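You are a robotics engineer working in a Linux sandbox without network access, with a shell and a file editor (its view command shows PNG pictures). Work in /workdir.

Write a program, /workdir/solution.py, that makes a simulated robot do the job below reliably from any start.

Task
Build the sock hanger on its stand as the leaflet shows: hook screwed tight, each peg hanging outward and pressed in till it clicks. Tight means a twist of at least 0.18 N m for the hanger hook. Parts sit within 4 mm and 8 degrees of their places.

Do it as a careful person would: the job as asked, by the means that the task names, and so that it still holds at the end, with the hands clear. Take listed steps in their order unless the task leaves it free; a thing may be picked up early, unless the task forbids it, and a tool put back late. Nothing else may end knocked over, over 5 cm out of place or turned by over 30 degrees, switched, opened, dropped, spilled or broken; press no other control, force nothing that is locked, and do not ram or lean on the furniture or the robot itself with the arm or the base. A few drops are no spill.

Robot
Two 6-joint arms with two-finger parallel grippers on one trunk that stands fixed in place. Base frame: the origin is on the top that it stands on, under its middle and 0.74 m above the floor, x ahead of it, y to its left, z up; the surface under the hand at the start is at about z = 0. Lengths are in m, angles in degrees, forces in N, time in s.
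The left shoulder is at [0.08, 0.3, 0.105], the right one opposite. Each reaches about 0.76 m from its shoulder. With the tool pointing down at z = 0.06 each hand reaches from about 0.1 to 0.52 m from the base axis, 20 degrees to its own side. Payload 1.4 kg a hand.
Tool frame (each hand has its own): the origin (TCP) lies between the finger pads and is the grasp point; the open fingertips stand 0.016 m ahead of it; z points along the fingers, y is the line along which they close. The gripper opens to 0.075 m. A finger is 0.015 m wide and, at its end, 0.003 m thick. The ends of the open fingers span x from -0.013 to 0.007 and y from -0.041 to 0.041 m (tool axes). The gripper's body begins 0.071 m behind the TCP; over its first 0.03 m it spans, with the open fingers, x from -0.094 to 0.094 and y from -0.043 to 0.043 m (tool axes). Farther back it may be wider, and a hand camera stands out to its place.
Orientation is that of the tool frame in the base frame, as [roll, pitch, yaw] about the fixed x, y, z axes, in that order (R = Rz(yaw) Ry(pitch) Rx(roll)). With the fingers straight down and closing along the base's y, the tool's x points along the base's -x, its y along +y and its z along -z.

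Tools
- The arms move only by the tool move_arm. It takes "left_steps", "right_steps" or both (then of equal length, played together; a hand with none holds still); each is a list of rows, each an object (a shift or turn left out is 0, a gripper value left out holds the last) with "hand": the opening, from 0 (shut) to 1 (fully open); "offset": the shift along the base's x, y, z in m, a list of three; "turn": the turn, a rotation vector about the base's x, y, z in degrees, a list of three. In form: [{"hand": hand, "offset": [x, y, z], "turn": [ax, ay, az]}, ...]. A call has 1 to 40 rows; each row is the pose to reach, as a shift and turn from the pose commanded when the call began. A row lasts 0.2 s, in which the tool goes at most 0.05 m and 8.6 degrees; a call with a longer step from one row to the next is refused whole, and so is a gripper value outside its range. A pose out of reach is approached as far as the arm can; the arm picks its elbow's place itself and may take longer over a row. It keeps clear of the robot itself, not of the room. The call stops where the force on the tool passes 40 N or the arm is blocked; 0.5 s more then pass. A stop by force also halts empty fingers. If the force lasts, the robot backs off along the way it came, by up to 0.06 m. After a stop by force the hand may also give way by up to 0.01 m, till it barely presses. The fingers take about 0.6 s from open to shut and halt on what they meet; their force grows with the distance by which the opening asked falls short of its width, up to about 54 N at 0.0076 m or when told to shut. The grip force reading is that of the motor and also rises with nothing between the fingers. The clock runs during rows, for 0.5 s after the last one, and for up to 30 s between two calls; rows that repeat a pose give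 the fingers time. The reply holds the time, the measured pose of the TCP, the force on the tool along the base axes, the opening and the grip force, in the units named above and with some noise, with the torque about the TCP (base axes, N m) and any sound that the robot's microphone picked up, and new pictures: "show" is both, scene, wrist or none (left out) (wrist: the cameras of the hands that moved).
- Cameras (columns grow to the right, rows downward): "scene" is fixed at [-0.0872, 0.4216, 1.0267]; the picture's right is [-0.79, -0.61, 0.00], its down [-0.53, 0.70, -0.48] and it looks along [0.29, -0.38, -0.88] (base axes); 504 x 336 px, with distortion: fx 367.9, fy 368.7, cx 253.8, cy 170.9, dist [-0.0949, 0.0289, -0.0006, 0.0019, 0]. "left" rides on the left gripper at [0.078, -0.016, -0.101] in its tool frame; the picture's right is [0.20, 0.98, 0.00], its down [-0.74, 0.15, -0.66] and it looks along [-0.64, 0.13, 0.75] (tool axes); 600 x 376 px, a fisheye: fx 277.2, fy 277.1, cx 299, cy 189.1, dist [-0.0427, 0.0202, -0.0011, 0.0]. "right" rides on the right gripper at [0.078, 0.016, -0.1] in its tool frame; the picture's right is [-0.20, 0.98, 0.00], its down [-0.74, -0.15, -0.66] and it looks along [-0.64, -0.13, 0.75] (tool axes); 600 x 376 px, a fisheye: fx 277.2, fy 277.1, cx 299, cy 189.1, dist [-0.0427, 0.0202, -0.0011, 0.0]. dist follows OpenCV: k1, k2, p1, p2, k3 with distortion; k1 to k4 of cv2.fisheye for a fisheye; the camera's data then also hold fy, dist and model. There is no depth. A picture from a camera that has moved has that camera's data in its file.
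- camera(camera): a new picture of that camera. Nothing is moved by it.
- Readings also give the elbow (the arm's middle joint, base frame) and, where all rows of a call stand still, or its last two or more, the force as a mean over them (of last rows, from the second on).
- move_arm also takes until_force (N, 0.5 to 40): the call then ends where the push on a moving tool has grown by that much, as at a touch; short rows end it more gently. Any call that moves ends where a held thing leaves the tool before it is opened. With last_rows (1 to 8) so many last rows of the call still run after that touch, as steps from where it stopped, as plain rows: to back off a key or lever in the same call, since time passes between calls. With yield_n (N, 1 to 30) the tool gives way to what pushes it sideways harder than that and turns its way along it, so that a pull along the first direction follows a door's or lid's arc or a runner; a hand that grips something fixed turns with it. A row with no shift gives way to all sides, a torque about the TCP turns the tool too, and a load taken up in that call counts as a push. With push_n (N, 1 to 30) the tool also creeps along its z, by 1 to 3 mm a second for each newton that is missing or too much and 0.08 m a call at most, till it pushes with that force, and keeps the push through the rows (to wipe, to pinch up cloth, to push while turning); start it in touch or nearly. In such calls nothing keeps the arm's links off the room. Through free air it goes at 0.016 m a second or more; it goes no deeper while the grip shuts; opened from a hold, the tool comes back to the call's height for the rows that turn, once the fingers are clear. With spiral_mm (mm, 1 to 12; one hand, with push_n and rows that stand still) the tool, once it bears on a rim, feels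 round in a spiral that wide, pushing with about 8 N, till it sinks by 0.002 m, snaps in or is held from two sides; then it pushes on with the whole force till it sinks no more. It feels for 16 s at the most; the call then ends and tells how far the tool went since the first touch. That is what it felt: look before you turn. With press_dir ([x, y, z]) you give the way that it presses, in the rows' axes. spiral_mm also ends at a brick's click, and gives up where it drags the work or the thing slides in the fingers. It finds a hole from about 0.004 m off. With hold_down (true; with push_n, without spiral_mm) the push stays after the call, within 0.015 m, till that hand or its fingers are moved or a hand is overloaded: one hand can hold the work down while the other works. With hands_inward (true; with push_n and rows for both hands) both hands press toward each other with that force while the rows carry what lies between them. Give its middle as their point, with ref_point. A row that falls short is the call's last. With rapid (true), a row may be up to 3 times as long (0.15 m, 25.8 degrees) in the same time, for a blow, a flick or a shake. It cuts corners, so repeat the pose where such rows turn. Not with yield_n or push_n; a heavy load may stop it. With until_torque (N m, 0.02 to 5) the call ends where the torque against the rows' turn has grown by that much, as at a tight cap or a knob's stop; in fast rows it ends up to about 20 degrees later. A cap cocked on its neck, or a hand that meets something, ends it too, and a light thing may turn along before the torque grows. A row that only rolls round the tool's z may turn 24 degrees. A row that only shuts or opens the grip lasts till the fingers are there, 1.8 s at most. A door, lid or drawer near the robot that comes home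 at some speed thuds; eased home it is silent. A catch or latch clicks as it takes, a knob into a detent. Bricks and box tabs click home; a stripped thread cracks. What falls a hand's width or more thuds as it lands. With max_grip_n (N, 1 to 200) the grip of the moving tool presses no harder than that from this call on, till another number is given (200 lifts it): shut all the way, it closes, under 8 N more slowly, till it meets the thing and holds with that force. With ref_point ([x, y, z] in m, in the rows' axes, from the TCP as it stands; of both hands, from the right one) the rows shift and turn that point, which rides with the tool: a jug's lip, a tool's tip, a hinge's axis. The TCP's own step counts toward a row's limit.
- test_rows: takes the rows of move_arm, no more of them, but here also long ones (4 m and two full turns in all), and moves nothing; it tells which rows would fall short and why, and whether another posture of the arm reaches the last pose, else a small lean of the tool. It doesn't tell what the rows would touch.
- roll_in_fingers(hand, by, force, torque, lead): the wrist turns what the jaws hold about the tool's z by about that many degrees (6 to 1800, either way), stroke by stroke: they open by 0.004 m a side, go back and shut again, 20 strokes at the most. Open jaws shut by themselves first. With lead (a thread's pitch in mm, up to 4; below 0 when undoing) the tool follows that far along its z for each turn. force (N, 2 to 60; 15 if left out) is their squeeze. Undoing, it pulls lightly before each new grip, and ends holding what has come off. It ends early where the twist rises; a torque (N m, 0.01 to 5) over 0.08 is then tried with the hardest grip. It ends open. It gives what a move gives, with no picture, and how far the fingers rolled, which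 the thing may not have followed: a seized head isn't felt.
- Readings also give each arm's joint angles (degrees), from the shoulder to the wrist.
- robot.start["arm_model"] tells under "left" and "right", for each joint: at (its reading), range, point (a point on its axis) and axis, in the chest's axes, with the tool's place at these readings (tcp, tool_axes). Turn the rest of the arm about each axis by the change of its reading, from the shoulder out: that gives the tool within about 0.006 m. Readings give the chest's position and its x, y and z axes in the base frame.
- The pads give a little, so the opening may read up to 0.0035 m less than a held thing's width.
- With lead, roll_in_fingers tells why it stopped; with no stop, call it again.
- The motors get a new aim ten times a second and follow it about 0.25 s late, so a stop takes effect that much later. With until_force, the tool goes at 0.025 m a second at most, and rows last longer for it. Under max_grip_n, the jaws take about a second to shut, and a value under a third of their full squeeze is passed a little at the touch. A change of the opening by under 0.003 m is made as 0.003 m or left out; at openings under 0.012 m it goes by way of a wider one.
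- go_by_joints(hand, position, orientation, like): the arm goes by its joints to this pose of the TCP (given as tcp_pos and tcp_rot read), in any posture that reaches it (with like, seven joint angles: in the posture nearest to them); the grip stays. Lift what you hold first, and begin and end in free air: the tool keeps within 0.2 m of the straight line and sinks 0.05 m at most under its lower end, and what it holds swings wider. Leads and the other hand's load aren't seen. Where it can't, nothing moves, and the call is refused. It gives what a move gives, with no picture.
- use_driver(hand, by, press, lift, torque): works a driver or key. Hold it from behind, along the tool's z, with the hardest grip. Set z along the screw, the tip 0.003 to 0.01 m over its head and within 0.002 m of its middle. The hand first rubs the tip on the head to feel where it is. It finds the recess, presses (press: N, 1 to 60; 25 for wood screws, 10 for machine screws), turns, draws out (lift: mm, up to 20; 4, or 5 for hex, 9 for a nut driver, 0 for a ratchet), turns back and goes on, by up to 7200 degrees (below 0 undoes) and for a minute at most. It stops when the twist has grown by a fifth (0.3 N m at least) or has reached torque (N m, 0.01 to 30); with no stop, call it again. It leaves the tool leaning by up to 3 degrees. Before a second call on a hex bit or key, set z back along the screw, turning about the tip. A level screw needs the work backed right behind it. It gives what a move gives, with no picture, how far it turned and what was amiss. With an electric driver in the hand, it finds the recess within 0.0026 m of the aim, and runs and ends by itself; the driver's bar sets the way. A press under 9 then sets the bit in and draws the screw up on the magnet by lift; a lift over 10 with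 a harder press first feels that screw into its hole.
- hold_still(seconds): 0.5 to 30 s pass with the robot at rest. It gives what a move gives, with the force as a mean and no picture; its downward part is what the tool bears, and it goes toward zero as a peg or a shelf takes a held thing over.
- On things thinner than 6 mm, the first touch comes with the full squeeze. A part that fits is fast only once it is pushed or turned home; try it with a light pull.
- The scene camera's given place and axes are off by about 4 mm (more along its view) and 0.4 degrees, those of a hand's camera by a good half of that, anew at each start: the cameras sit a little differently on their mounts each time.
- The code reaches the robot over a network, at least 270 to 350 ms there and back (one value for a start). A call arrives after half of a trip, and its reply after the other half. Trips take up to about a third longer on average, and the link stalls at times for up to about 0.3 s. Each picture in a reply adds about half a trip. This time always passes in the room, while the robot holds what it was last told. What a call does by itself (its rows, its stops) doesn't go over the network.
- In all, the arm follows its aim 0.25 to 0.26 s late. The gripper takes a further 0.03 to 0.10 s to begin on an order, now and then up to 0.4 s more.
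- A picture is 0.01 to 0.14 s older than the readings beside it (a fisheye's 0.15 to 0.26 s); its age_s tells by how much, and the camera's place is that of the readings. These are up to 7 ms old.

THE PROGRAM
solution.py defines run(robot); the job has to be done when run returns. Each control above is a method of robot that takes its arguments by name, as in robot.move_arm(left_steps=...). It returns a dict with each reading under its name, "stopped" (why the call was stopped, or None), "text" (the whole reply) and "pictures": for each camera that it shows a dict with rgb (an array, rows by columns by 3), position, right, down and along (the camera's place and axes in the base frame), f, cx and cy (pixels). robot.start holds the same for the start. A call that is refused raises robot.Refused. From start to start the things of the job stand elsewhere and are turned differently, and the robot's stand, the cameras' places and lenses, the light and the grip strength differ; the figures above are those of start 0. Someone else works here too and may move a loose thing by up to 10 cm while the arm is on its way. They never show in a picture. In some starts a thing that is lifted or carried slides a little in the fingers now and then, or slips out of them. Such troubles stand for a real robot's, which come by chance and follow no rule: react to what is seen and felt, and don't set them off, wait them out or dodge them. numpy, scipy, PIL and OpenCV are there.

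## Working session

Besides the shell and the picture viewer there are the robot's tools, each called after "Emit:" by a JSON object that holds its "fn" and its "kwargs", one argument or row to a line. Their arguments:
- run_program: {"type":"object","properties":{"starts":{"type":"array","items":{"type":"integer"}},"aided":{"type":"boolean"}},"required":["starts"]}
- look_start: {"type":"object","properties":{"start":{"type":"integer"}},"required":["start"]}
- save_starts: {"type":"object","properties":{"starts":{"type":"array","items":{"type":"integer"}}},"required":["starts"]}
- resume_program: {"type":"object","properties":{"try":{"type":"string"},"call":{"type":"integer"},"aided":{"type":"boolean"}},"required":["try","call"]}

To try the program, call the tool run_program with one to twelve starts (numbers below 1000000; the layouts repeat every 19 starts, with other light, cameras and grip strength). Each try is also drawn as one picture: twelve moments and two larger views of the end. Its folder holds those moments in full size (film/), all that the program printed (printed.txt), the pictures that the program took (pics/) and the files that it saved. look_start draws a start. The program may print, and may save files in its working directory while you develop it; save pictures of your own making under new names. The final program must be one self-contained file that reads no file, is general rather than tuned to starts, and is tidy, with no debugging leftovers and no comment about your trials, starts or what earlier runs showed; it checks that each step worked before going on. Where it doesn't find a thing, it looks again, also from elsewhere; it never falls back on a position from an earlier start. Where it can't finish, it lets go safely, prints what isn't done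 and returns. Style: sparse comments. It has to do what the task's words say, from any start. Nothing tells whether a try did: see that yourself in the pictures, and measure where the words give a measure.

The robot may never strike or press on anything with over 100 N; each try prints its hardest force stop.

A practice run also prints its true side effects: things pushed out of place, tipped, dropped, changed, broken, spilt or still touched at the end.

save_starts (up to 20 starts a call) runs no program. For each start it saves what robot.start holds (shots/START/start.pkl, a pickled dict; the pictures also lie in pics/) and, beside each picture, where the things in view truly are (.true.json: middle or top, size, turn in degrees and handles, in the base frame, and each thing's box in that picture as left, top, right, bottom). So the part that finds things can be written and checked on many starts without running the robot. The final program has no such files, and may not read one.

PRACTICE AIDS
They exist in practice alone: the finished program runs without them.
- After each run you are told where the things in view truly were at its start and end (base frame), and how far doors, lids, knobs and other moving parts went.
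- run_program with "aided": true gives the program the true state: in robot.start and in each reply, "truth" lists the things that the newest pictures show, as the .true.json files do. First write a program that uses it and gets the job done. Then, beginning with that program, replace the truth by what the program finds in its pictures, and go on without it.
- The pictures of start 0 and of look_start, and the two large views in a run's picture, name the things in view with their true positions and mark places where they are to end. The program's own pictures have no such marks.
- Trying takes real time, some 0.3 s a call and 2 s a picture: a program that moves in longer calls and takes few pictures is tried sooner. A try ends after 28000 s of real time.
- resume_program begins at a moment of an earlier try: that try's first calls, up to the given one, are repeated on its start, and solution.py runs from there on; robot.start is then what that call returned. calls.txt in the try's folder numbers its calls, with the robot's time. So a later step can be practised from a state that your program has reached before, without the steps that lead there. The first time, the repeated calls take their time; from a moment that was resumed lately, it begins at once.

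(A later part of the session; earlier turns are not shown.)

```bash
cd /workdir && cat src/d_fit.py src/e_parts.py src/f_chain.py
```

```text
# ---------------------------------------------------------------- fitting shapes to pictures

RANDOM = np.random.default_rng(1)
UNITS = np.array([MM, MM, MM, DEG, DEG, DEG])


def doubt(*sigma):
    return np.diag((np.array(sigma, float) * UNITS) ** 2)


def carried(cov, source, target):
    """A doubt about a pose, given in the frame source, as it looks in the frame target."""
    M = inv(target) @ source
    R = M[:3, :3]
    A = np.block([[R, np.cross(M[:3, 3], R.T).T], [np.zeros((3, 3)), R]])
    return A @ cov @ A.T


class Body:
    """Shapes that move as one. T is in the base frame, or in the camera's if held; cov is its doubt at the pivot."""

    def __init__(self, shapes, T, cov=None, held=False, pivot=np.eye(4), weight=1.0):
        self.shapes = [(shapes, np.eye(4))] if isinstance(shapes, Shape) else list(shapes)
        self.T, self.prior, self.cov, self.pivot = T.copy(), T.copy(), cov, pivot
        self.held, self.weight = held, weight
        self.score, self.seen, self.left = 0.0, 0, cov

    def moved(self, d):
        return nudge(self.T @ self.pivot, d) @ inv(self.pivot)

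    def off(self):
        return between(self.prior @ self.pivot, self.T @ self.pivot)

    def placed(self, eye):
        T = self.T if self.held else inv(eye.T) @ self.T
        return [(s, T @ L) for s, L in self.shapes]


def edge_points(view, eye, bodies, blockers=()):
    """For each body and each of its shapes the visible samples: points, directions, pixels, normals, shape."""
    placed = [b.placed(eye) for b in list(bodies) + list(blockers)]
    everything = [p for group in placed for p in group]
    out = []
    for body, group in zip(bodies, placed):
        parts = []
        for (shape, L), here in zip(body.shapes, group):
            i, uv, normal = visible(view, shape, here[1], [p for p in everything if p is not here])
            if len(i):
                parts.append((apply(L, shape.P[i]), shape.along[i] @ L[:3, :3].T, uv, normal, shape))
        out.append(parts)
    return out


def batch_poses(D):
    T = np.tile(np.eye(4), (len(D), 1, 1))
    T[:, :3, :3], T[:, :3, 3] = Rotation.from_rotvec(D[:, 3:]).as_matrix(), D[:, :3]
    return T


def nearness(view, M, P, along, colour, width):
    """For each of the poses M (camera frame), how many of the samples lie on like edges of the picture."""
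    Rt = M[:, :3, :3].transpose(0, 2, 1).astype(np.float32)
    X = P.astype(np.float32) @ Rt + M[:, None, :3, 3].astype(np.float32)
    uv = view.project(X)
    t = view.project(X + 1e-3 * along.astype(np.float32) @ Rt) - uv
    layer = np.rint(np.arctan2(t[..., 0], -t[..., 1]) * 8 / math.pi).astype(int) % 8
    u = np.clip(np.rint(uv[..., 0]), 0, view.w - 1).astype(int)
    v = np.clip(np.rint(uv[..., 1]), 0, view.h - 1).astype(int)
    d = view.edge_distance(colour)[layer * view.h + v, u]
    return np.where(view.free[v, u] > 0, 1 / (1 + (d / width) ** 2), 0.35).sum(1)


def search(view, eye, bodies, free, blockers=(), cov=None, count=250, rounds=9, blur=6.0):
    """Moves one body, or the eye, within its doubt to where the shapes' edges lie on the picture's."""
    cov = free.cov if cov is None else cov
    spread, stiff = np.linalg.cholesky(cov), inv(cov)
    use = [b for b in bodies if b is free or (free is eye and not b.held)]
    rest = [b for b in bodies if b not in use] + list(blockers)
    score = 0.0
    for k in range(rounds):
        if k % 3 == 0:
            found = [(b, p) for b, parts in zip(use, edge_points(view, eye, use, rest)) for p in parts]
            total = sum(len(p[0]) for _, p in found)
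            if total < 8:
                return 0.0
            stride = 1 + total // 260
            found = [(b, p[0][::stride], p[1][::stride], p[4].colour) for b, p in found]
        D = RANDOM.standard_normal((count * (3 if k == 0 else 1), 6)) @ spread.T
        D[0] = 0
        trial = free.T @ free.pivot @ batch_poses(D) @ inv(free.pivot)
        width = blur * (1.3 / blur) ** (k / (rounds - 1))
        gain, n = 0.0, 0
        for body, P, along, colour in found:
            M = inv(trial) @ body.T if free is eye else trial if body.held else inv(eye.T) @ trial
            gain, n = gain + body.weight * nearness(view, M, P, along, colour, width), n + body.weight * len(P)
        away = free.off() + D
        best = np.argsort(0.003 * ((away @ stiff) * away).sum(1) - gain / n)[:max(8, count // 20)]
        free.T, score = trial[best[0]], gain[best[0]] / n
        E = D[best] - D[best[0]]
        spread = np.linalg.cholesky(0.55 * E.T @ E / len(E) + 0.2 * spread @ spread.T + 1e-14 * np.eye(6))
    return score


def refine(view, eye, bodies, blockers=(), reaches=(4, 3, 2)):
    """Least squares on the edges, for the eye and every body that has a doubt. Sets their score, seen and left."""
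    free = [b for b in [eye] + list(bodies) if b.cov is not None]
    slot = {id(b): slice(6 * k, 6 * k + 6) for k, b in enumerate(free)}
    stiff = block_diag(*[inv(b.cov) for b in free])
    for reach in reaches:
        groups = []
        for body, parts in zip(bodies, edge_points(view, eye, bodies, blockers)):
            body.score, body.seen = 0.0, sum(len(p[0]) for p in parts)
            if parts:
                peaks = [view.edge_peaks(p[2], p[3], reach, p[4].colour) for p in parts]
                groups.append([body] + [np.vstack([p[j] for p in parts]) for j in (0, 2, 3)]
                              + [np.vstack([p[j] for p in peaks]) for j in (0, 1)])
        for width in np.geomspace(0.7 * reach, max(0.7, 0.25 * reach), 4):
            H, g = stiff, -stiff @ np.concatenate([b.off() for b in free])
            for body, P, uv0, normal, offset, strength in groups:
                M = body.T if body.held else inv(eye.T) @ body.T
                X = apply(M, P)
                uv = view.project(X)
                r = offset - ((uv - uv0) * normal).sum(1)[:, None]
                w = strength / (1 + (r / width) ** 2) ** 2
                pick = np.argmax(w, axis=1)[:, None]
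                r, w, s = (np.take_along_axis(a, pick, 1)[:, 0] for a in (r, w, strength))
                body.score = float(np.mean(np.minimum(1, 2.5 * s) / (1 + (r / 0.9) ** 4)))
                slope = np.stack([((view.project(X + e) - uv) * normal).sum(1) for e in 1e-6 * np.eye(3)], 1) / 1e-6
                J = np.zeros((len(X), len(stiff)))
                for b, F, sign in ((body, M @ body.pivot, 1), (eye, eye.pivot, -1)):
                    if b.cov is not None and not (b is eye and body.held):
                        local = slope @ F[:3, :3]
                        J[:, slot[id(b)]] = sign * np.c_[local, np.cross(apply(inv(F), X), local)]
                w = w * body.weight * np.minimum(1, (0.16 / norm(X, axis=1)) ** 2)
                H, g = H + J.T @ (J * w[:, None]), g + J.T @ (w * r)
            step = np.linalg.solve(H, g)
            for b in free:
                b.T = b.moved(step[slot[id(b)]])
    cov = inv(H)
    for b in free:
        b.left = cov[slot[id(b)], slot[id(b)]]
    return sum(b.score * b.seen for b in bodies) / max(sum(b.seen for b in bodies), 1)


# ---------------------------------------------------------------- the parts, as measured (mm)

SIDEWAYS = pose(R=rot((math.pi / 2, 0, 0)))


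def arm_shape():
    """Origin under the round hole, x toward the head."""
    s = Shape("teal")
    s.prism(rect(-7.5, 82, -5.85, 5.85), 0, 11.6)
    s.prism(rect(82, 99.1, -8.6, 8.6), 0, 14.5)
    s.prism(square(3.5, 90.5), 0, 14.5, edges="t", hole=True)
    s.prism(circle(2.85, 10), 0, 11.6, edges="t", hole=True)
    return s.done()


def hub_shape():
    """Origin under the foot, x toward a pin."""
    s = Shape("blue")
    s.cylinder(14, 0, 14, edges="")
    s.cylinder(44.8, 14, 20, 64)
    s.cylinder(20, 20, 31.8, 40)
    s.cylinder(7.04, 31.8, 48.8, 16)
    s.cylinder(3.9, 48.8, 61, 12, edges="s")
    s.cylinder(3, 61, 62, 12, edges="t")
    for k in range(8):
        s.prism([[24.9, -3], [41.9, -10], [41.9, 10], [24.9, 3]], 20, 31.2, T=flat(0, 0, 0, (k + 0.5) * 45 * DEG))
        s.cylinder(1.3, 20, 28.9, 8, at=(30, 0), T=flat(0, 0, 0, k * 45 * DEG), edges="t")
    return s.done()


def cover_shape():
    s = Shape("blue")
    s.cylinder(44.8, 0, 3.8, 64)
    s.cylinder(13.7, 3.8, 18.3, 32)
    s.prism(circle(7.5, 20), 0, 18.3, edges="t", hole=True)
    return s.done()


def hook_shape():
    """Origin under the cap, the ring in the x-z plane."""
    s = Shape("white")
    s.cylinder(13.05, 0, 13.8, 12)
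    s.loft([np.c_[circle(r, 12), np.full(12, z)] for r, z in ((13.05, 13.8), (4, 21))], edges=False)
    ring = [(23.5 * math.cos(a), 0, 62.5 + 23.5 * math.sin(a)) for a in np.linspace(-40, 200, 9) * DEG]
    s.wire(4, [(0, 0, 21), (0, 0, 32)] + ring)
    return s.done()


def peg_shape():
    """Origin on the pin's axis under the block, x toward the clip."""
    s = Shape("yellow", 1.5)
    s.prism([[-6.9, 0], [12.8, 0], [12.05, 7.2], [-6.9, 7.2]], -5.88, 5.88, T=SIDEWAYS)
    s.prism(square(2.76), -10, 0)
    leg = np.array([[14.9, -18.7], [19.9, -18.7], [14.55, 15.4], [11.15, 15.4]])
    s.prism(leg, -5.83, 5.83, T=SIDEWAYS)
    s.prism(([42, 0] + leg * [-1, 1])[::-1], -5.83, 5.83, T=SIDEWAYS)
    s.prism([[14.1, -52], [27.9, -52], [27.1, -18.7], [14.9, -18.7]], -5.83, 5.83, T=SIDEWAYS)
    return s.done()


def stand_shape():
    s = Shape(None, 3.0)
    s.prism(square(69.9), 0, 12.6)
    s.prism(square(30), 12.6, 83.8)
    s.prism(square(15.7), 0, 83.8, edges="t", hole=True)
    outer, inner = (circle(r, 32, phase=-2.7 * DEG) for r in (94.4, 80.1))
    s.prism(outer, 80, 89.7, smooth=True, solid=False)
    s.prism(inner, 80, 89.7, edges="tb", hole=True)
    for i in range(32):
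        s.prism([inner[i - 1], outer[i - 1], outer[i], inner[i]], 80, 89.7, edges="")
    for k in range(4):
        s.prism(rect(30, 82, -8.9, 8.9), 68.2, 79.5, T=flat(0, 0, 0, k * 90 * DEG))
    return s.done()


def rack_shape():
    """Origin under the pin of the first peg, x as the pegs face."""
    s = Shape(None, 3.0)
    s.prism(rect(4.7, 109.1, -17, 250), 0, 7.7)
    for x in (0, 72):
        s.prism(rect(x + 7.1, x + 34.9, -14.7, 165.1), 7.7, 27.1)
    return s.done()


def leaflet_shape():
    s, lean, front = Shape(None, 8.0), pose(R=rot((0, 28 * DEG, 0))), (-1, 0, 0)
    s.prism(rect(0, 1, -211, 211), 0, 300, T=lean)
    for y in (-102, 0, 102):
        s.edge((0, y, 15), (0, y, 260), front, front, T=lean, count=16)
    s.edge((0, -195, 140), (0, 195, 140), front, front, T=lean, count=24)
    s.prism([[1, 0], [200, 0], [141, 264]], -211, 211, T=SIDEWAYS, edges="")
    return s.done()


def finger_shape(side):
    """In the tool's axes, with the gripping face at y = 0."""
    s = Shape(None, 1.5)
    s.loft([[(near, side * back, z), (near, side * thick, z), (far, side * thin, z), (far, 0, z)]
            for z, near, far, back, thick, thin in
            ((14.8, 7, -5, 0, 2.7, 2.7), (-12.75, 7, -26.6, 0.66, 7.3, 2.7), (-50, 7, -45, 3.1, 22.8, 7.3))])
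    return s.done()


def box_shape(*boxes):
    s = Shape(None, 4.0)
    for x0, x1, y0, y1, z0, z1 in boxes:
        s.prism(rect(x0, x1, y0, y1), z0, z1)
    return s.done()


ARM, HUB, COVER, HOOK, PEG = arm_shape(), hub_shape(), cover_shape(), hook_shape(), peg_shape()
STAND, RACK, LEAFLET = stand_shape(), rack_shape(), leaflet_shape()
PEGS_IN_RACK = [shift(0.072 * row, 0.05 * k, 0.0602) for row in range(2) for k in range(4)]
HOOK_ON_RACK = shift(0.057, 0.230, 0.008)
FINGERS = {side: finger_shape(side) for side in (1, -1)}
FINGER_BASES = {side: box_shape((-65, 7, *sorted((0, side * 23)), -62, -48), (-90, 7, *sorted((0, side * 23)), -72, -56))
                for side in (1, -1)}
WRIST = box_shape((-92, 7, -45, 45, -100, -62), (-78, -10, -34, 34, -220, -100))
CAMERA = box_shape((-15, 15, -15, 15, -26, 2))
CAMERA_ROD = box_shape((-15, 85, -22, 22, -128, -108))
LINK = box_shape((-40, 300, -38, 38, -38, 38))
ROOM = box_shape((-30, 30, -30, 30, 0, 140))
POST = box_shape((-50, 50, -50, 50, 0, 150), (-40, 40, -105, 105, 0, 8))
MAST = box_shape((-45, 45, -45, 45, 0, 60), (-35, 35, -35, 35, 60, 600))


# ---------------------------------------------------------------- an arm's joints

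def angle_about(axis, a, b):
    return math.atan2(axis @ np.cross(a, b), a @ b - (a @ axis) * (b @ axis))


class Chain:
    """A turning base, three pitch joints and two crossing wrist joints."""

    def __init__(self, model, chest):
        self.use = use = [i for i, (lo, hi) in enumerate(model["range"]) if hi > lo]
        self.at = np.array(model["at"])[use] * DEG
        self.lo, self.hi = np.array(model["range"])[use].T * DEG
        self.point = np.array(model["point"])[use] + chest
        self.axis = np.array(model["axis"])[use]
        self.axis /= norm(self.axis, axis=1)[:, None]
        self.home = pose(np.array(model["tcp"]) + chest, square_up(np.array(model["tool_axes"]).T))
        self.wrist = self.point[5] + self.axis[5] * (self.axis[5] @ (self.point[4] - self.point[5]))
        self.base = self.point[0]

    def frames(self, q):
        """The tool's pose, and each joint's place and axis."""
        M, points, axes = np.eye(4), [], []
        for p, a, turn in zip(self.point, self.axis, q - self.at):
            points.append(apply(M, p))
            axes.append(M[:3, :3] @ a)
            R = rot(a * turn)
            M = M @ pose(p - R @ p, R)
        return M @ self.home, np.array(points), np.array(axes)

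    def tool(self, q):
        return self.frames(q)[0]

    def solve(self, T):
        """Joint angles for a pose, within their ranges or not; None if it is too far away."""
        p, a, n = self.point, self.axis, self.axis[1]
        M = T @ inv(self.home)
        first = angle_about(a[0], self.wrist - p[0], apply(M, self.wrist) - p[0])
        back = rot(-a[0] * first)
        R, wrist = back @ M[:3, :3], p[0] + back @ (apply(M, self.wrist) - p[0])
        roll = R @ a[5]
        pitch = angle_about(n, a[5], roll)
        P = rot(n * pitch)
        fifth = angle_about(a[4], a[5], P.T @ roll)
        sixth = angle_about(a[5], a[4], (P @ rot(a[4] * fifth)).T @ R @ a[4])
        upper, fore, span = p[2] - p[1], p[3] - p[2], wrist + P @ (p[3] - self.wrist) - p[1]
        bend = (span @ span - upper @ upper - fore @ fore) / (2 * norm(upper) * norm(fore))
        if abs(bend) > 0.985:
            return None
        now = angle_about(n, upper, fore)
        third = math.copysign(math.acos(bend), now) - now
        second = angle_about(n, upper + rot(n * third) @ fore, span)
        q = self.at + [first, second, third, pitch - second - third, fifth, sixth]
        middle = (self.lo + self.hi) / 2
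        return middle + wrap(q - middle)

    def room(self, q):
        """How far the joints are from the nearest end of their ranges."""
        return -math.pi if q is None else float(min((q - self.lo).min(), (self.hi - q).min()))
```

```bash
cd /workdir && cat src/g_hand.py src/h_kinds.py src/i_world.py
```

```text
# ---------------------------------------------------------------- a hand: where it truly is, and moving it

STROKE = 0.075
TRIM = np.array([3, 3, 4, 0.8, 0.8, 0.8]) * UNITS
BASE, JOINT, TOOL, SAG, LASH, LOCAL = (slice(6 * k, 6 * k + 6) for k in range(6))
LOCAL_DOUBT = doubt(0.7, 0.7, 0.7, 0.25, 0.25, 0.25)


class Trouble(Exception):
    """A step went wrong in a way that trying again may mend."""


class Hand:
    """The readings are some millimetres and degrees off; a Kalman filter learns that error from the pictures."""

    def __init__(self, robot, name):
        self.robot, self.name = robot, name
        self.chain = Chain(robot.start["arm_model"][name], np.array(robot.start["chest position"]))
        self.error = np.zeros(36)
        self.cov = block_diag(doubt(8, 8, 5, 1.5, 1.5, 1.5), np.eye(6) * (1.5 * DEG) ** 2, doubt(3, 3, 3, 1, 1, 1),
                              np.diag(np.array([0.01, 0.15, 0.2, 0.7, 0.7, 0.7]) * DEG) ** 2,
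                              np.eye(6) * (0.2 * DEG) ** 2, LOCAL_DOUBT)
        self.lash, self.trim, self.read, self.thing = np.zeros(6), np.zeros(6), None, None
        self.note(robot.start)
        self.sent, self.asked = self.read.copy(), self.opening
        self.mount = inv(self.read) @ View(robot.start["pictures"][name]).T
        self.mount_cov = doubt(2, 2, 3, 0.2, 0.2, 0.2)

    def note(self, reply):
        def get(key):
            return np.array(reply[f"{self.name}_{key}"], float)

        read = pose(get("tcp_pos"), Rotation.from_euler("xyz", get("tcp_rot"), degrees=True).as_matrix())
        q = get("joint angles")[self.chain.use] * DEG
        if self.read is not None:
            self.lash = np.clip(self.lash + (q - self.q) / (0.3 * DEG), -1, 1)
            step = between(self.read, read)
            keep = math.exp(-norm(step[:3]) / 0.15 - norm(step[3:]) / 0.7)
            self.error[LOCAL] *= keep
            self.cov[LOCAL] *= keep
            self.cov[:, LOCAL] *= keep
            self.cov[LOCAL, LOCAL] += (1 - keep ** 2) * LOCAL_DOUBT
        self.read, self.q, self.opening = read, q, float(get("grip_width"))
        self.force, self.torque, self.text = get("force"), get("torque"), reply["text"]

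    def corrected(self, read, q, lash=0.0):
        T, points, axes = self.chain.frames(q)
        weights = np.array([[0, 0.65, 0.65, 0, 0, 0], [0, 0, 0.5, 0.5, 0, 0], [0, 0, 0, 0, 0.7, 0.7]]) * 9.8
        load = np.zeros(6)
        for w, last in zip(weights, (1, 2, 5)):
            arm = w @ points - w.sum() * points[:last + 1]
            load[:last + 1] += axes[:last + 1, 1] * arm[:, 0] - axes[:last + 1, 0] * arm[:, 1]
        e = self.error
        bent = self.chain.tool(q + e[JOINT] + e[SAG] * load + e[LASH] * lash)
        base = nudge(pose(self.chain.base), e[BASE]) @ pose(-self.chain.base)
        return nudge(base @ bent @ inv(T) @ read, e[TOOL] + e[LOCAL]), points, axes, load

    @property
    def T(self):
        return self.corrected(self.read, self.q, self.lash)[0]

    def reach(self, T, rounds=3):
        """The reading and the joint angles at which the tool truly is at T; None, None if too far."""
        read = T @ inv(self.T) @ self.read if rounds > 2 else T
        for _ in range(rounds):
            q = self.chain.solve(read)
            if q is None:
                return None, None
            read = T @ inv(self.corrected(read, q, self.lash if rounds > 2 else 0.0)[0]) @ read
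        return read, self.chain.solve(read)

    def room(self, T):
        rough = self.chain.room(self.chain.solve(T))
        return rough if not -10 * DEG < rough < 14 * DEG else self.chain.room(self.reach(T, 1)[1])

    def eye(self):
        """The camera as a body to fit, with the doubt that the filter has about it."""
        T, points, axes, load = self.corrected(self.read, self.q, self.lash)
        back = block_diag(T[:3, :3].T, T[:3, :3].T)
        J = back @ np.vstack([np.cross(axes, T[:3, 3] - points).T, axes.T])
        base = np.block([[np.eye(3), np.cross(np.eye(3), T[:3, 3] - self.chain.base).T], [np.zeros((3, 3)), np.eye(3)]])
        self.slope = np.hstack([back @ base, J, np.eye(6), J * load, J * self.lash, np.eye(6)])
        cov = self.slope @ self.cov @ self.slope.T + doubt(0.1, 0.1, 0.1, 0.04, 0.04, 0.04)
        return Body([], T @ self.mount, cov, pivot=inv(self.mount))

    def learn(self, eye):
        gain = self.cov @ self.slope.T @ inv(eye.cov)
        self.error = self.error + gain @ eye.off()
        self.cov = self.cov - gain @ (eye.cov - eye.left) @ gain.T

    def fingers(self, opening):
        return [(shapes[side], shift(0, side * opening / 2, 0)) for shapes in (FINGERS, FINGER_BASES) for side in (1, -1)]

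    def shapes(self, T, opening):
        own = self.fingers(opening) + [(WRIST, np.eye(4)), (CAMERA_ROD, np.eye(4)), (CAMERA, self.mount)]
        return [(s, T @ L) for s, L in own]

    def links(self):
        _, points, axes = self.chain.frames(self.q)
        out = self.shapes(self.T, self.opening)
        for a, b in zip(points[1:3], points[2:4]):
            x = (b - a) / norm(b - a)
            out.append((LINK, pose(a, square_up(np.array([x, axes[1], np.cross(x, axes[1])]).T))))
        return out

    def width(self):
        return max(self.opening, self.thing.grasp.width) if self.thing else self.opening

    def view(self, reply):
        view = View(reply["pictures"][self.name])
        own = self.fingers(self.width()) + [(WRIST, np.eye(4))]
        view.free[view.cover([(s, inv(self.mount) @ L) for s, L in own], 3)] = 0
        return view

    def find_fingers(self, reply):
        """Learns the camera's place on the gripper from the empty fingers in a picture."""
        view = View(reply["pictures"][self.name])
        view.free[280:] = 0
        eye = Body([], self.mount, self.mount_cov)
        fingers = [Body(self.fingers(self.opening)[:2], np.eye(4), weight=0.3)]
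        search(view, eye, fingers, eye, count=150, blur=4)
        if refine(view, eye, fingers, reaches=(3, 2)) > 0.4:
            self.error[TOOL] += between(eye.T @ inv(self.mount), np.eye(4))
            self.mount, self.mount_cov = eye.T, eye.left + doubt(0.2, 0.2, 0.3, 0.01, 0.01, 0.01)

    def rows(self, poses, opening=None):
        rows = []
        for T in poses:
            row = {"offset": (T[:3, 3] - self.sent[:3, 3]).tolist(),
                   "turn": (rotvec(T[:3, :3] @ self.sent[:3, :3].T) / DEG).tolist()}
            rows.append(row if opening is None else dict(row, hand=min(1.0, max(0.0, opening / STROKE))))
        return rows

    def send(self, poses, opening=None, picture=False, **options):
        """Commands poses (as readings). Returns the reply; after a stop the command is taken to be the reading."""
        poses = list(poses) + [poses[-1]] * (2 if picture else 0)
        for k in range(0, len(poses), 40):
            part, last = poses[k:k + 40], k + 40 >= len(poses)
            shown = {"show": "wrist"} if picture and last else {}
            reply = self.robot.move_arm(**{f"{self.name}_steps": self.rows(part, opening)}, **shown, **options)
            self.note(reply)
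            self.asked = self.asked if opening is None else opening
            self.sent = part[-1]
            if reply["stopped"] or "push_n" in options or "yield_n" in options:
                self.sent, self.trim = self.read.copy(), np.zeros(6)
                break
        return reply

    def steps(self, goal, step=0.03, turn=7 * DEG, start=None):
        start = self.sent if start is None else start
        d = between(start, goal)
        n = int(max(norm(d[:3]) / step, norm(d[3:]) / turn)) + 1
        return [blend(start, goal, (k + 1) / n) for k in range(n)]

    def command(self, T):
        """What to command for a true pose, allowing for how the arm has lately fallen short."""
        read, q = self.reach(T)
        if self.chain.room(q) < -0.5 * DEG:
            raise Trouble("a place is out of reach")
        return pose(read[:3, 3] + self.trim[:3], rot(self.trim[3:]) @ read[:3, :3])

    def go(self, T, step=0.02, touching=False, **options):
        """Straight to a true pose."""
        self.trim *= math.exp(-norm(self.miss(T)) / 0.05)
        reply = self.send(self.steps(self.command(T), step), **options)
        if not touching and not reply["stopped"]:
            short = np.r_[-self.miss(T), rotvec(T[:3, :3] @ self.T[:3, :3].T)]
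            self.trim = np.clip(self.trim + 0.7 * short, -TRIM, TRIM)
        return reply

    def wiggle(self, T, radius, point, twist=0.0, turns=3, **options):
        """Circles round a pose, first wider and then closer again, turning to and fro about a point of the tool."""
        poses, centre, start = [], pose(apply(T, point)), self.command(T) @ inv(T)
        for s in np.arange(1, 6 * turns + 1) / (6 * turns):
            size, a = math.sin(math.pi * s ** 1.5) ** 0.7 if s < 1 else 0.0, 2 * math.pi * turns * s
            move = flat(size * radius * math.cos(a), size * radius * math.sin(a), 0, size * twist * math.sin(1.5 * a))
            poses.append(start @ centre @ move @ inv(centre) @ T)
        return self.send(self.steps(poses[0]) + poses[1:], **options)

    def miss(self, T, point=(0, 0, 0)):
        return apply(self.T, point) - apply(T, point)

    def settle(self, T, within, point=(0, 0, 0), tries=5):
        """Goes on correcting till a point that rides with the tool is within so many millimetres."""
        for _ in range(tries):
            if norm(self.miss(T, point) / within) < MM and norm(between(self.T, T)[3:]) < 0.9 * DEG:
                return
            self.go(T)

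    def grip(self, opening, **options):
        return self.send([self.sent] * 2, opening, **options)


# ---------------------------------------------------------------- kinds of part, and ways to hold them

class Grasp:
    """The tool's pose in a part's frame, from where the fingertips end (mm) and how the tool points (degrees)."""

    def __init__(self, tip, heading, tilt, width, cost=0.0, spare=7, frame=np.eye(4)):
        R = aim(heading * DEG, tilt * DEG)
        low = (6 if tilt >= 0 else -6) * R[2, 0]
        self.T = frame @ pose((np.array(tip) - R @ (1, 0, 15.5) - low * UP) * MM, R)
        self.width, self.open, self.cost = width * MM, (width + 2 * spare) * MM, cost
        self.name = (tuple(tip), heading, tilt)


class Kind:
    """hover: how far over its grasp a hand stops to look; lift: how far the part first goes straight up;
    entry: how far over its place it may first catch; tip: the point of it that has to find the way in."""

    def __init__(self, name, shape, count, hover, lift, entry, tip, grasps, period=2 * math.pi):
        self.name, self.shape, self.count, self.period = name, shape, count, period
        self.hover, self.lift, self.entry, self.tip = hover, lift, entry, np.array(tip)
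        self.grasps = sorted(grasps, key=lambda g: g.cost)
        self.rests = [pose((0, 0, -shape.box[0][2]))]


def lean_cost(tilt, best):
    return abs(tilt - best) / 20 + max(0, -tilt) / 20


ARMS = Kind("arm", ARM, 8, 0.04, 0.022, 0.0112, (0.003, 0, 0), [
    Grasp((x, 0, 2), heading, tilt, 11.7, lean_cost(tilt, 20) + abs(x - 38) / 15 + heading / 400)
    for x in (38, 26, 56, 12, 70) for heading in (0, 180) for tilt in range(-20, 46, 10)])
HUBS = Kind("hub", HUB, 1, 0.05, 0.025, 0.0138, (0, 0, 0), [
    Grasp((0, 0, 33.5), heading, tilt, 14.1, lean_cost(tilt, 25), 10)
    for heading in range(0, 360, 15) for tilt in range(5, 46, 10)], 45 * DEG)
COVERS = Kind("cover", COVER, 1, 0.04, 0.025, 0.030, (0, 0, 0), [
    Grasp((0, 0, 5.5), heading, tilt, 27.4, lean_cost(tilt, 25), 10)
    for heading in range(0, 360, 15) for tilt in range(5, 46, 10)], 0.0)
HOOKS = Kind("hook", HOOK, 1, 0.045, 0.02, 0.012, (0, 0, 0), [
    Grasp((ahead * math.sin(tilt * DEG) * 12, 0, 68), heading, tilt, 6.4, lean_cost(tilt, 30), 12)
    for heading, ahead in ((0, 1), (180, -1)) for tilt in range(10, 51, 10)])
PEGS = Kind("peg", PEG, 8, 0.035, 0.026, 0.010, (0, 0, -0.01), [
    Grasp(tip, heading, tilt, width, cost + lean_cost(tilt, 15), 6)
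    for tip, headings, width, cost in (((3, 0, 1.5), (0, 180), 11.7, 0.0), ((17, 0, 1.5), (0, 180), 11.7, 0.5),
                                       ((21, 0, 8.5), (90, 270), 19.7, 1.0))
    for heading in headings for tilt in range(-25, 51, 10)])
KINDS = (HUBS, COVERS, ARMS, HOOKS, PEGS)


# ---------------------------------------------------------------- what stands where

ON_TABLE = doubt(8, 8, 0.15, 0.1, 0.1, 10)


def on_table(spots):
    return (spots[:, 0] > 0.0) & (spots[:, 0] < 0.75) & (np.abs(spots[:, 1]) < 0.8)


class Thing:
    """A part or a fixture. While it is held, T is its pose in the tool's frame."""

    def __init__(self, shape, T, kind=None, cov=None):
        self.shape, self.T, self.kind, self.cov = shape, T, kind, cov
        self.built, self.racked, self.grasp, self.hand = False, False, None, None
        self.sure = 0.0

    def middle(self):
        return apply(self.T, self.shape.middle)

    def body(self, cov):
        """For fitting; the doubt is along upright axes through its middle."""
        return Body(self.shape, self.T, cov, pivot=inv(self.T) @ flat(*self.middle(), yaw_of(self.T)))


class World:
    def __init__(self, hands):
        self.hands, self.things = hands, []
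        self.stand = self.leaflet = self.rack = None

    def of(self, kind, built=None):
        return [t for t in self.things if t.kind is kind and built in (None, t.built)]

    def fixtures(self):
        return [t for t in (self.stand, self.leaflet, self.rack) if t]

    def standing(self, but=()):
        return [t for t in self.fixtures() + self.things if t.hand is None and t not in but]

    def blockers(self, but=()):
        return [Body(t.shape, t.T) for t in self.standing(but)]

    def mask_robot(self, view, camera, hands):
        view.free[view.cover([(s, inv(camera) @ T) for h in hands for s, T in h.links()], 1)] = 0

    def scan(self, view, eye, shape, places, yaws, cov, tries=4):
        """The best fit of something that stands on the table at one of many places."""
        use = np.flatnonzero(shape.N1[:, 2] + shape.N2[:, 2] > (0.3 if shape is STAND else -2))
        use = use[::1 + len(use) // 90]
        M, found = inv(eye.T) @ batch_poses(np.c_[places, np.zeros((len(places), 4))]), []
        for yaw in yaws:
            R = rot(UP * yaw)
            gain = nearness(view, M, shape.P[use] @ R.T, shape.along[use] @ R.T, None, 2.0)
            for _ in range(tries):
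                k = np.argmax(gain)
                found.append((gain[k], flat(*places[k], 0, yaw)))
                gain[norm(places - places[k], axis=1) < 0.02] = 0
        bodies = [Body(shape, T, cov) for _, T in sorted(found, key=lambda f: -f[0])[:2 * tries]]
        body = max(bodies, key=lambda b: search(view, eye, [b], b, self.blockers(), count=60, rounds=5, blur=3))
        body.prior = body.T.copy()
        refine(view, eye, [body], self.blockers())
        return body

    def find_fixtures(self, view, eye):
        def grid(x0, x1, y0, y1, step):
            return np.mgrid[x0:x1:step, y0:y1:step].reshape(2, -1).T

        if not self.stand:
            body = self.scan(view, eye, STAND, grid(0.2, 0.62, -0.45, 0.5, 0.007), np.array([0, 30, -30]) * DEG,
                             doubt(6, 6, 0.1, 0.01, 0.01, 12))
            if body.score < 0.55:
                return
            self.stand = Thing(STAND, flat(*body.T[:2, 3], 0, wrap(yaw_of(body.T), 90 * DEG)))
        x, y = self.stand.T[:2, 3]
        if not self.leaflet:
            body = self.scan(view, eye, LEAFLET, grid(x + 0.08, x + 0.3, y - 0.25, y + 0.25, 0.005),
                             np.arange(-15, 16, 2) * DEG, doubt(4, 4, 0.1, 0.01, 0.01, 1.5))
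            if body.score < 0.4:
                return
            self.leaflet = Thing(LEAFLET, flat(*body.T[:2, 3], 0, yaw_of(body.T)), cov=doubt(3, 3, 0.1, 0.1, 0.1, 0.7))
        if not self.rack:
            self.find_rack(view, eye)

    def unexplained(self, view, eye, colour, but=()):
        """The pixels of a colour that nothing known accounts for."""
        known = [(t.shape, t.T) for t in self.standing(but) if t.shape.colour == colour or t is self.leaflet]
        known += [(t.shape, t.hand.T @ t.T) for t in self.things if t.hand]
        return (view.colour(colour) > 0.5) & (view.free > 0) & ~view.cover([(s, inv(eye.T) @ T) for s, T in known], 2)

    def find_rack(self, view, eye):
        v, u = np.nonzero(self.unexplained(view, eye, "yellow"))
        spots = view.on_level(eye.T, np.c_[u, v], 0.055)[:, :2] if len(u) else np.zeros((0, 2))
        spots = spots[on_table(spots)]
        if len(spots) < 60:
            return
        shapes = [(RACK, np.eye(4)), (HOOK, HOOK_ON_RACK)] + [(PEG, L) for L in PEGS_IN_RACK]
        middle, cov = shift(0.05, 0.075, 0), doubt(20, 30, 0.1, 0.01, 0.01, 7)
        bodies = [Body(shapes, flat(*np.median(spots, 0), 0, yaw) @ inv(middle), cov, pivot=middle)
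                  for yaw in np.arange(0, 360, 15) * DEG]
        body = max(bodies, key=lambda b: search(view, eye, [b], b, count=80, rounds=3, blur=3))
        body.prior = body.T.copy()
        search(view, eye, [body], body, cov=doubt(6, 25, 0.1, 0.01, 0.01, 3), blur=3)
        if refine(view, eye, [body]) > 0.35:
            self.rack = Thing(RACK, flat(*body.T[:2, 3], 0, yaw_of(body.T)), cov=doubt(4, 4, 0.1, 0.1, 0.1, 1))
            for shape, L in shapes[1:]:
                self.things.append(Thing(shape, self.rack.T @ L, PEGS if shape is PEG else HOOKS))
                self.things[-1].racked, self.things[-1].sure = True, 0.8

    def judge(self, view, eye, body, blob, blockers):
        """How well a fitted body explains a patch of colour and the edges in it, and how much of it shows."""
        whole = view.cover(body.placed(eye))
        own = whole & (view.free > 0)
        drawn = np.ones(blob.shape, np.uint8)
        for part in edge_points(view, eye, [body], blockers)[0]:
            u, v = np.rint(part[2]).astype(int).T
            drawn[v, u] = 0
        near = cv2.distanceTransform(drawn, cv2.DIST_L2, 3)
        edges = view.edge_pixels() & (cv2.dilate(blob.astype(np.uint8), np.ones((3, 3))) > 0) & (view.free > 0)
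        explained = np.mean(near[edges] < 3) if edges.any() else 0.0
        match = (body.score * explained * (own & blob).sum() / max(1, (own | blob).sum())) ** (1 / 3)
        return match, (own & blob).sum() / max(1, whole.sum())

    def identify(self, view, eye, blob, kinds, but=()):
        """The part, lying in one of its resting poses, that fits a patch of colour best."""
        v, u = np.nonzero(blob)
        blockers, best = self.blockers(but), (0.0, None)
        for kind in kinds:
            trials = []
            for rest in kind.rests:
                middle = apply(rest, kind.shape.middle)
                spots = view.on_level(eye.T, np.c_[u, v], middle[2])[:, :2]
                centre = spots.mean(0)
                pixel = norm(np.r_[centre, 0] - eye.T[:3, 3]) / view.f[0]
                if not on_table(centre[None])[0] or not 0.3 < norm(spots - centre, axis=1).max() / kind.shape.radius < 2.2:
                    continue
                for yaw in np.arange(0, kind.period + 1e-6 if rest is kind.rests[0] else 7, 15 * DEG)[:24]:
                    thing = Thing(kind.shape, flat(*centre, 0, yaw) @ shift(-middle[0], -middle[1], 0) @ rest, kind)
                    body = thing.body(ON_TABLE)
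                    trials.append((search(view, eye, [body], body, count=40, rounds=3, blur=max(2.0, 0.004 / pixel)), thing, body))
            for _, thing, body in sorted(trials, key=lambda t: -t[0])[:5]:
                body.prior = body.T.copy()
                search(view, eye, [body], body, blockers, doubt(3, 3, 0.15, 0.1, 0.1, 4), count=60, rounds=5, blur=3)
                refine(view, eye, [body], blockers, reaches=(3, 2))
                match, shown = self.judge(view, eye, body, blob, blockers)
                if match > best[0]:
                    thing.T, thing.sure = body.T, match * min(1.0, shown + 0.15)
                    best = match, thing
        return best[1] if best[0] > 0.6 else None

    def discover(self, view, eye):
        """Adds the parts that show in a picture and are missing or only guessed at so far."""
        still = Body([], eye.T)
        for colour in ("blue", "teal"):
            kinds = [k for k in KINDS if k.shape.colour == colour and sum(t.sure > 0.7 for t in self.of(k)) < k.count]
            guessed = [t for t in self.things if t.kind in kinds and t.sure <= 0.7]
            n, labels, stats, _ = cv2.connectedComponentsWithStats(self.unexplained(view, still, colour, guessed).astype(np.uint8))
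            for k in sorted(range(1, n), key=lambda k: -stats[k, 4])[:12]:
                thing = self.identify(view, still, labels == k, kinds, guessed) if stats[k, 4] >= 25 else None
                if thing:
                    self.add(thing)

    def add(self, thing):
        same = [t for t in self.things if t.shape.colour == thing.shape.colour and t.hand is None
                and (Obstacles([(t.shape, t.T)]).gap([(thing.shape, thing.T)]) < 0 or norm(t.middle() - thing.middle()) < 0.02)]
        if all(t.sure < thing.sure and not t.built for t in same):
            self.things = [t for t in self.things if t not in same] + [thing]
            if len(self.of(thing.kind)) > thing.kind.count:
                self.things.remove(min(self.of(thing.kind, False), key=lambda t: t.sure))

    def complete(self):
        return all(sum(t.sure > 0.7 for t in self.of(k)) == k.count for k in KINDS)
```

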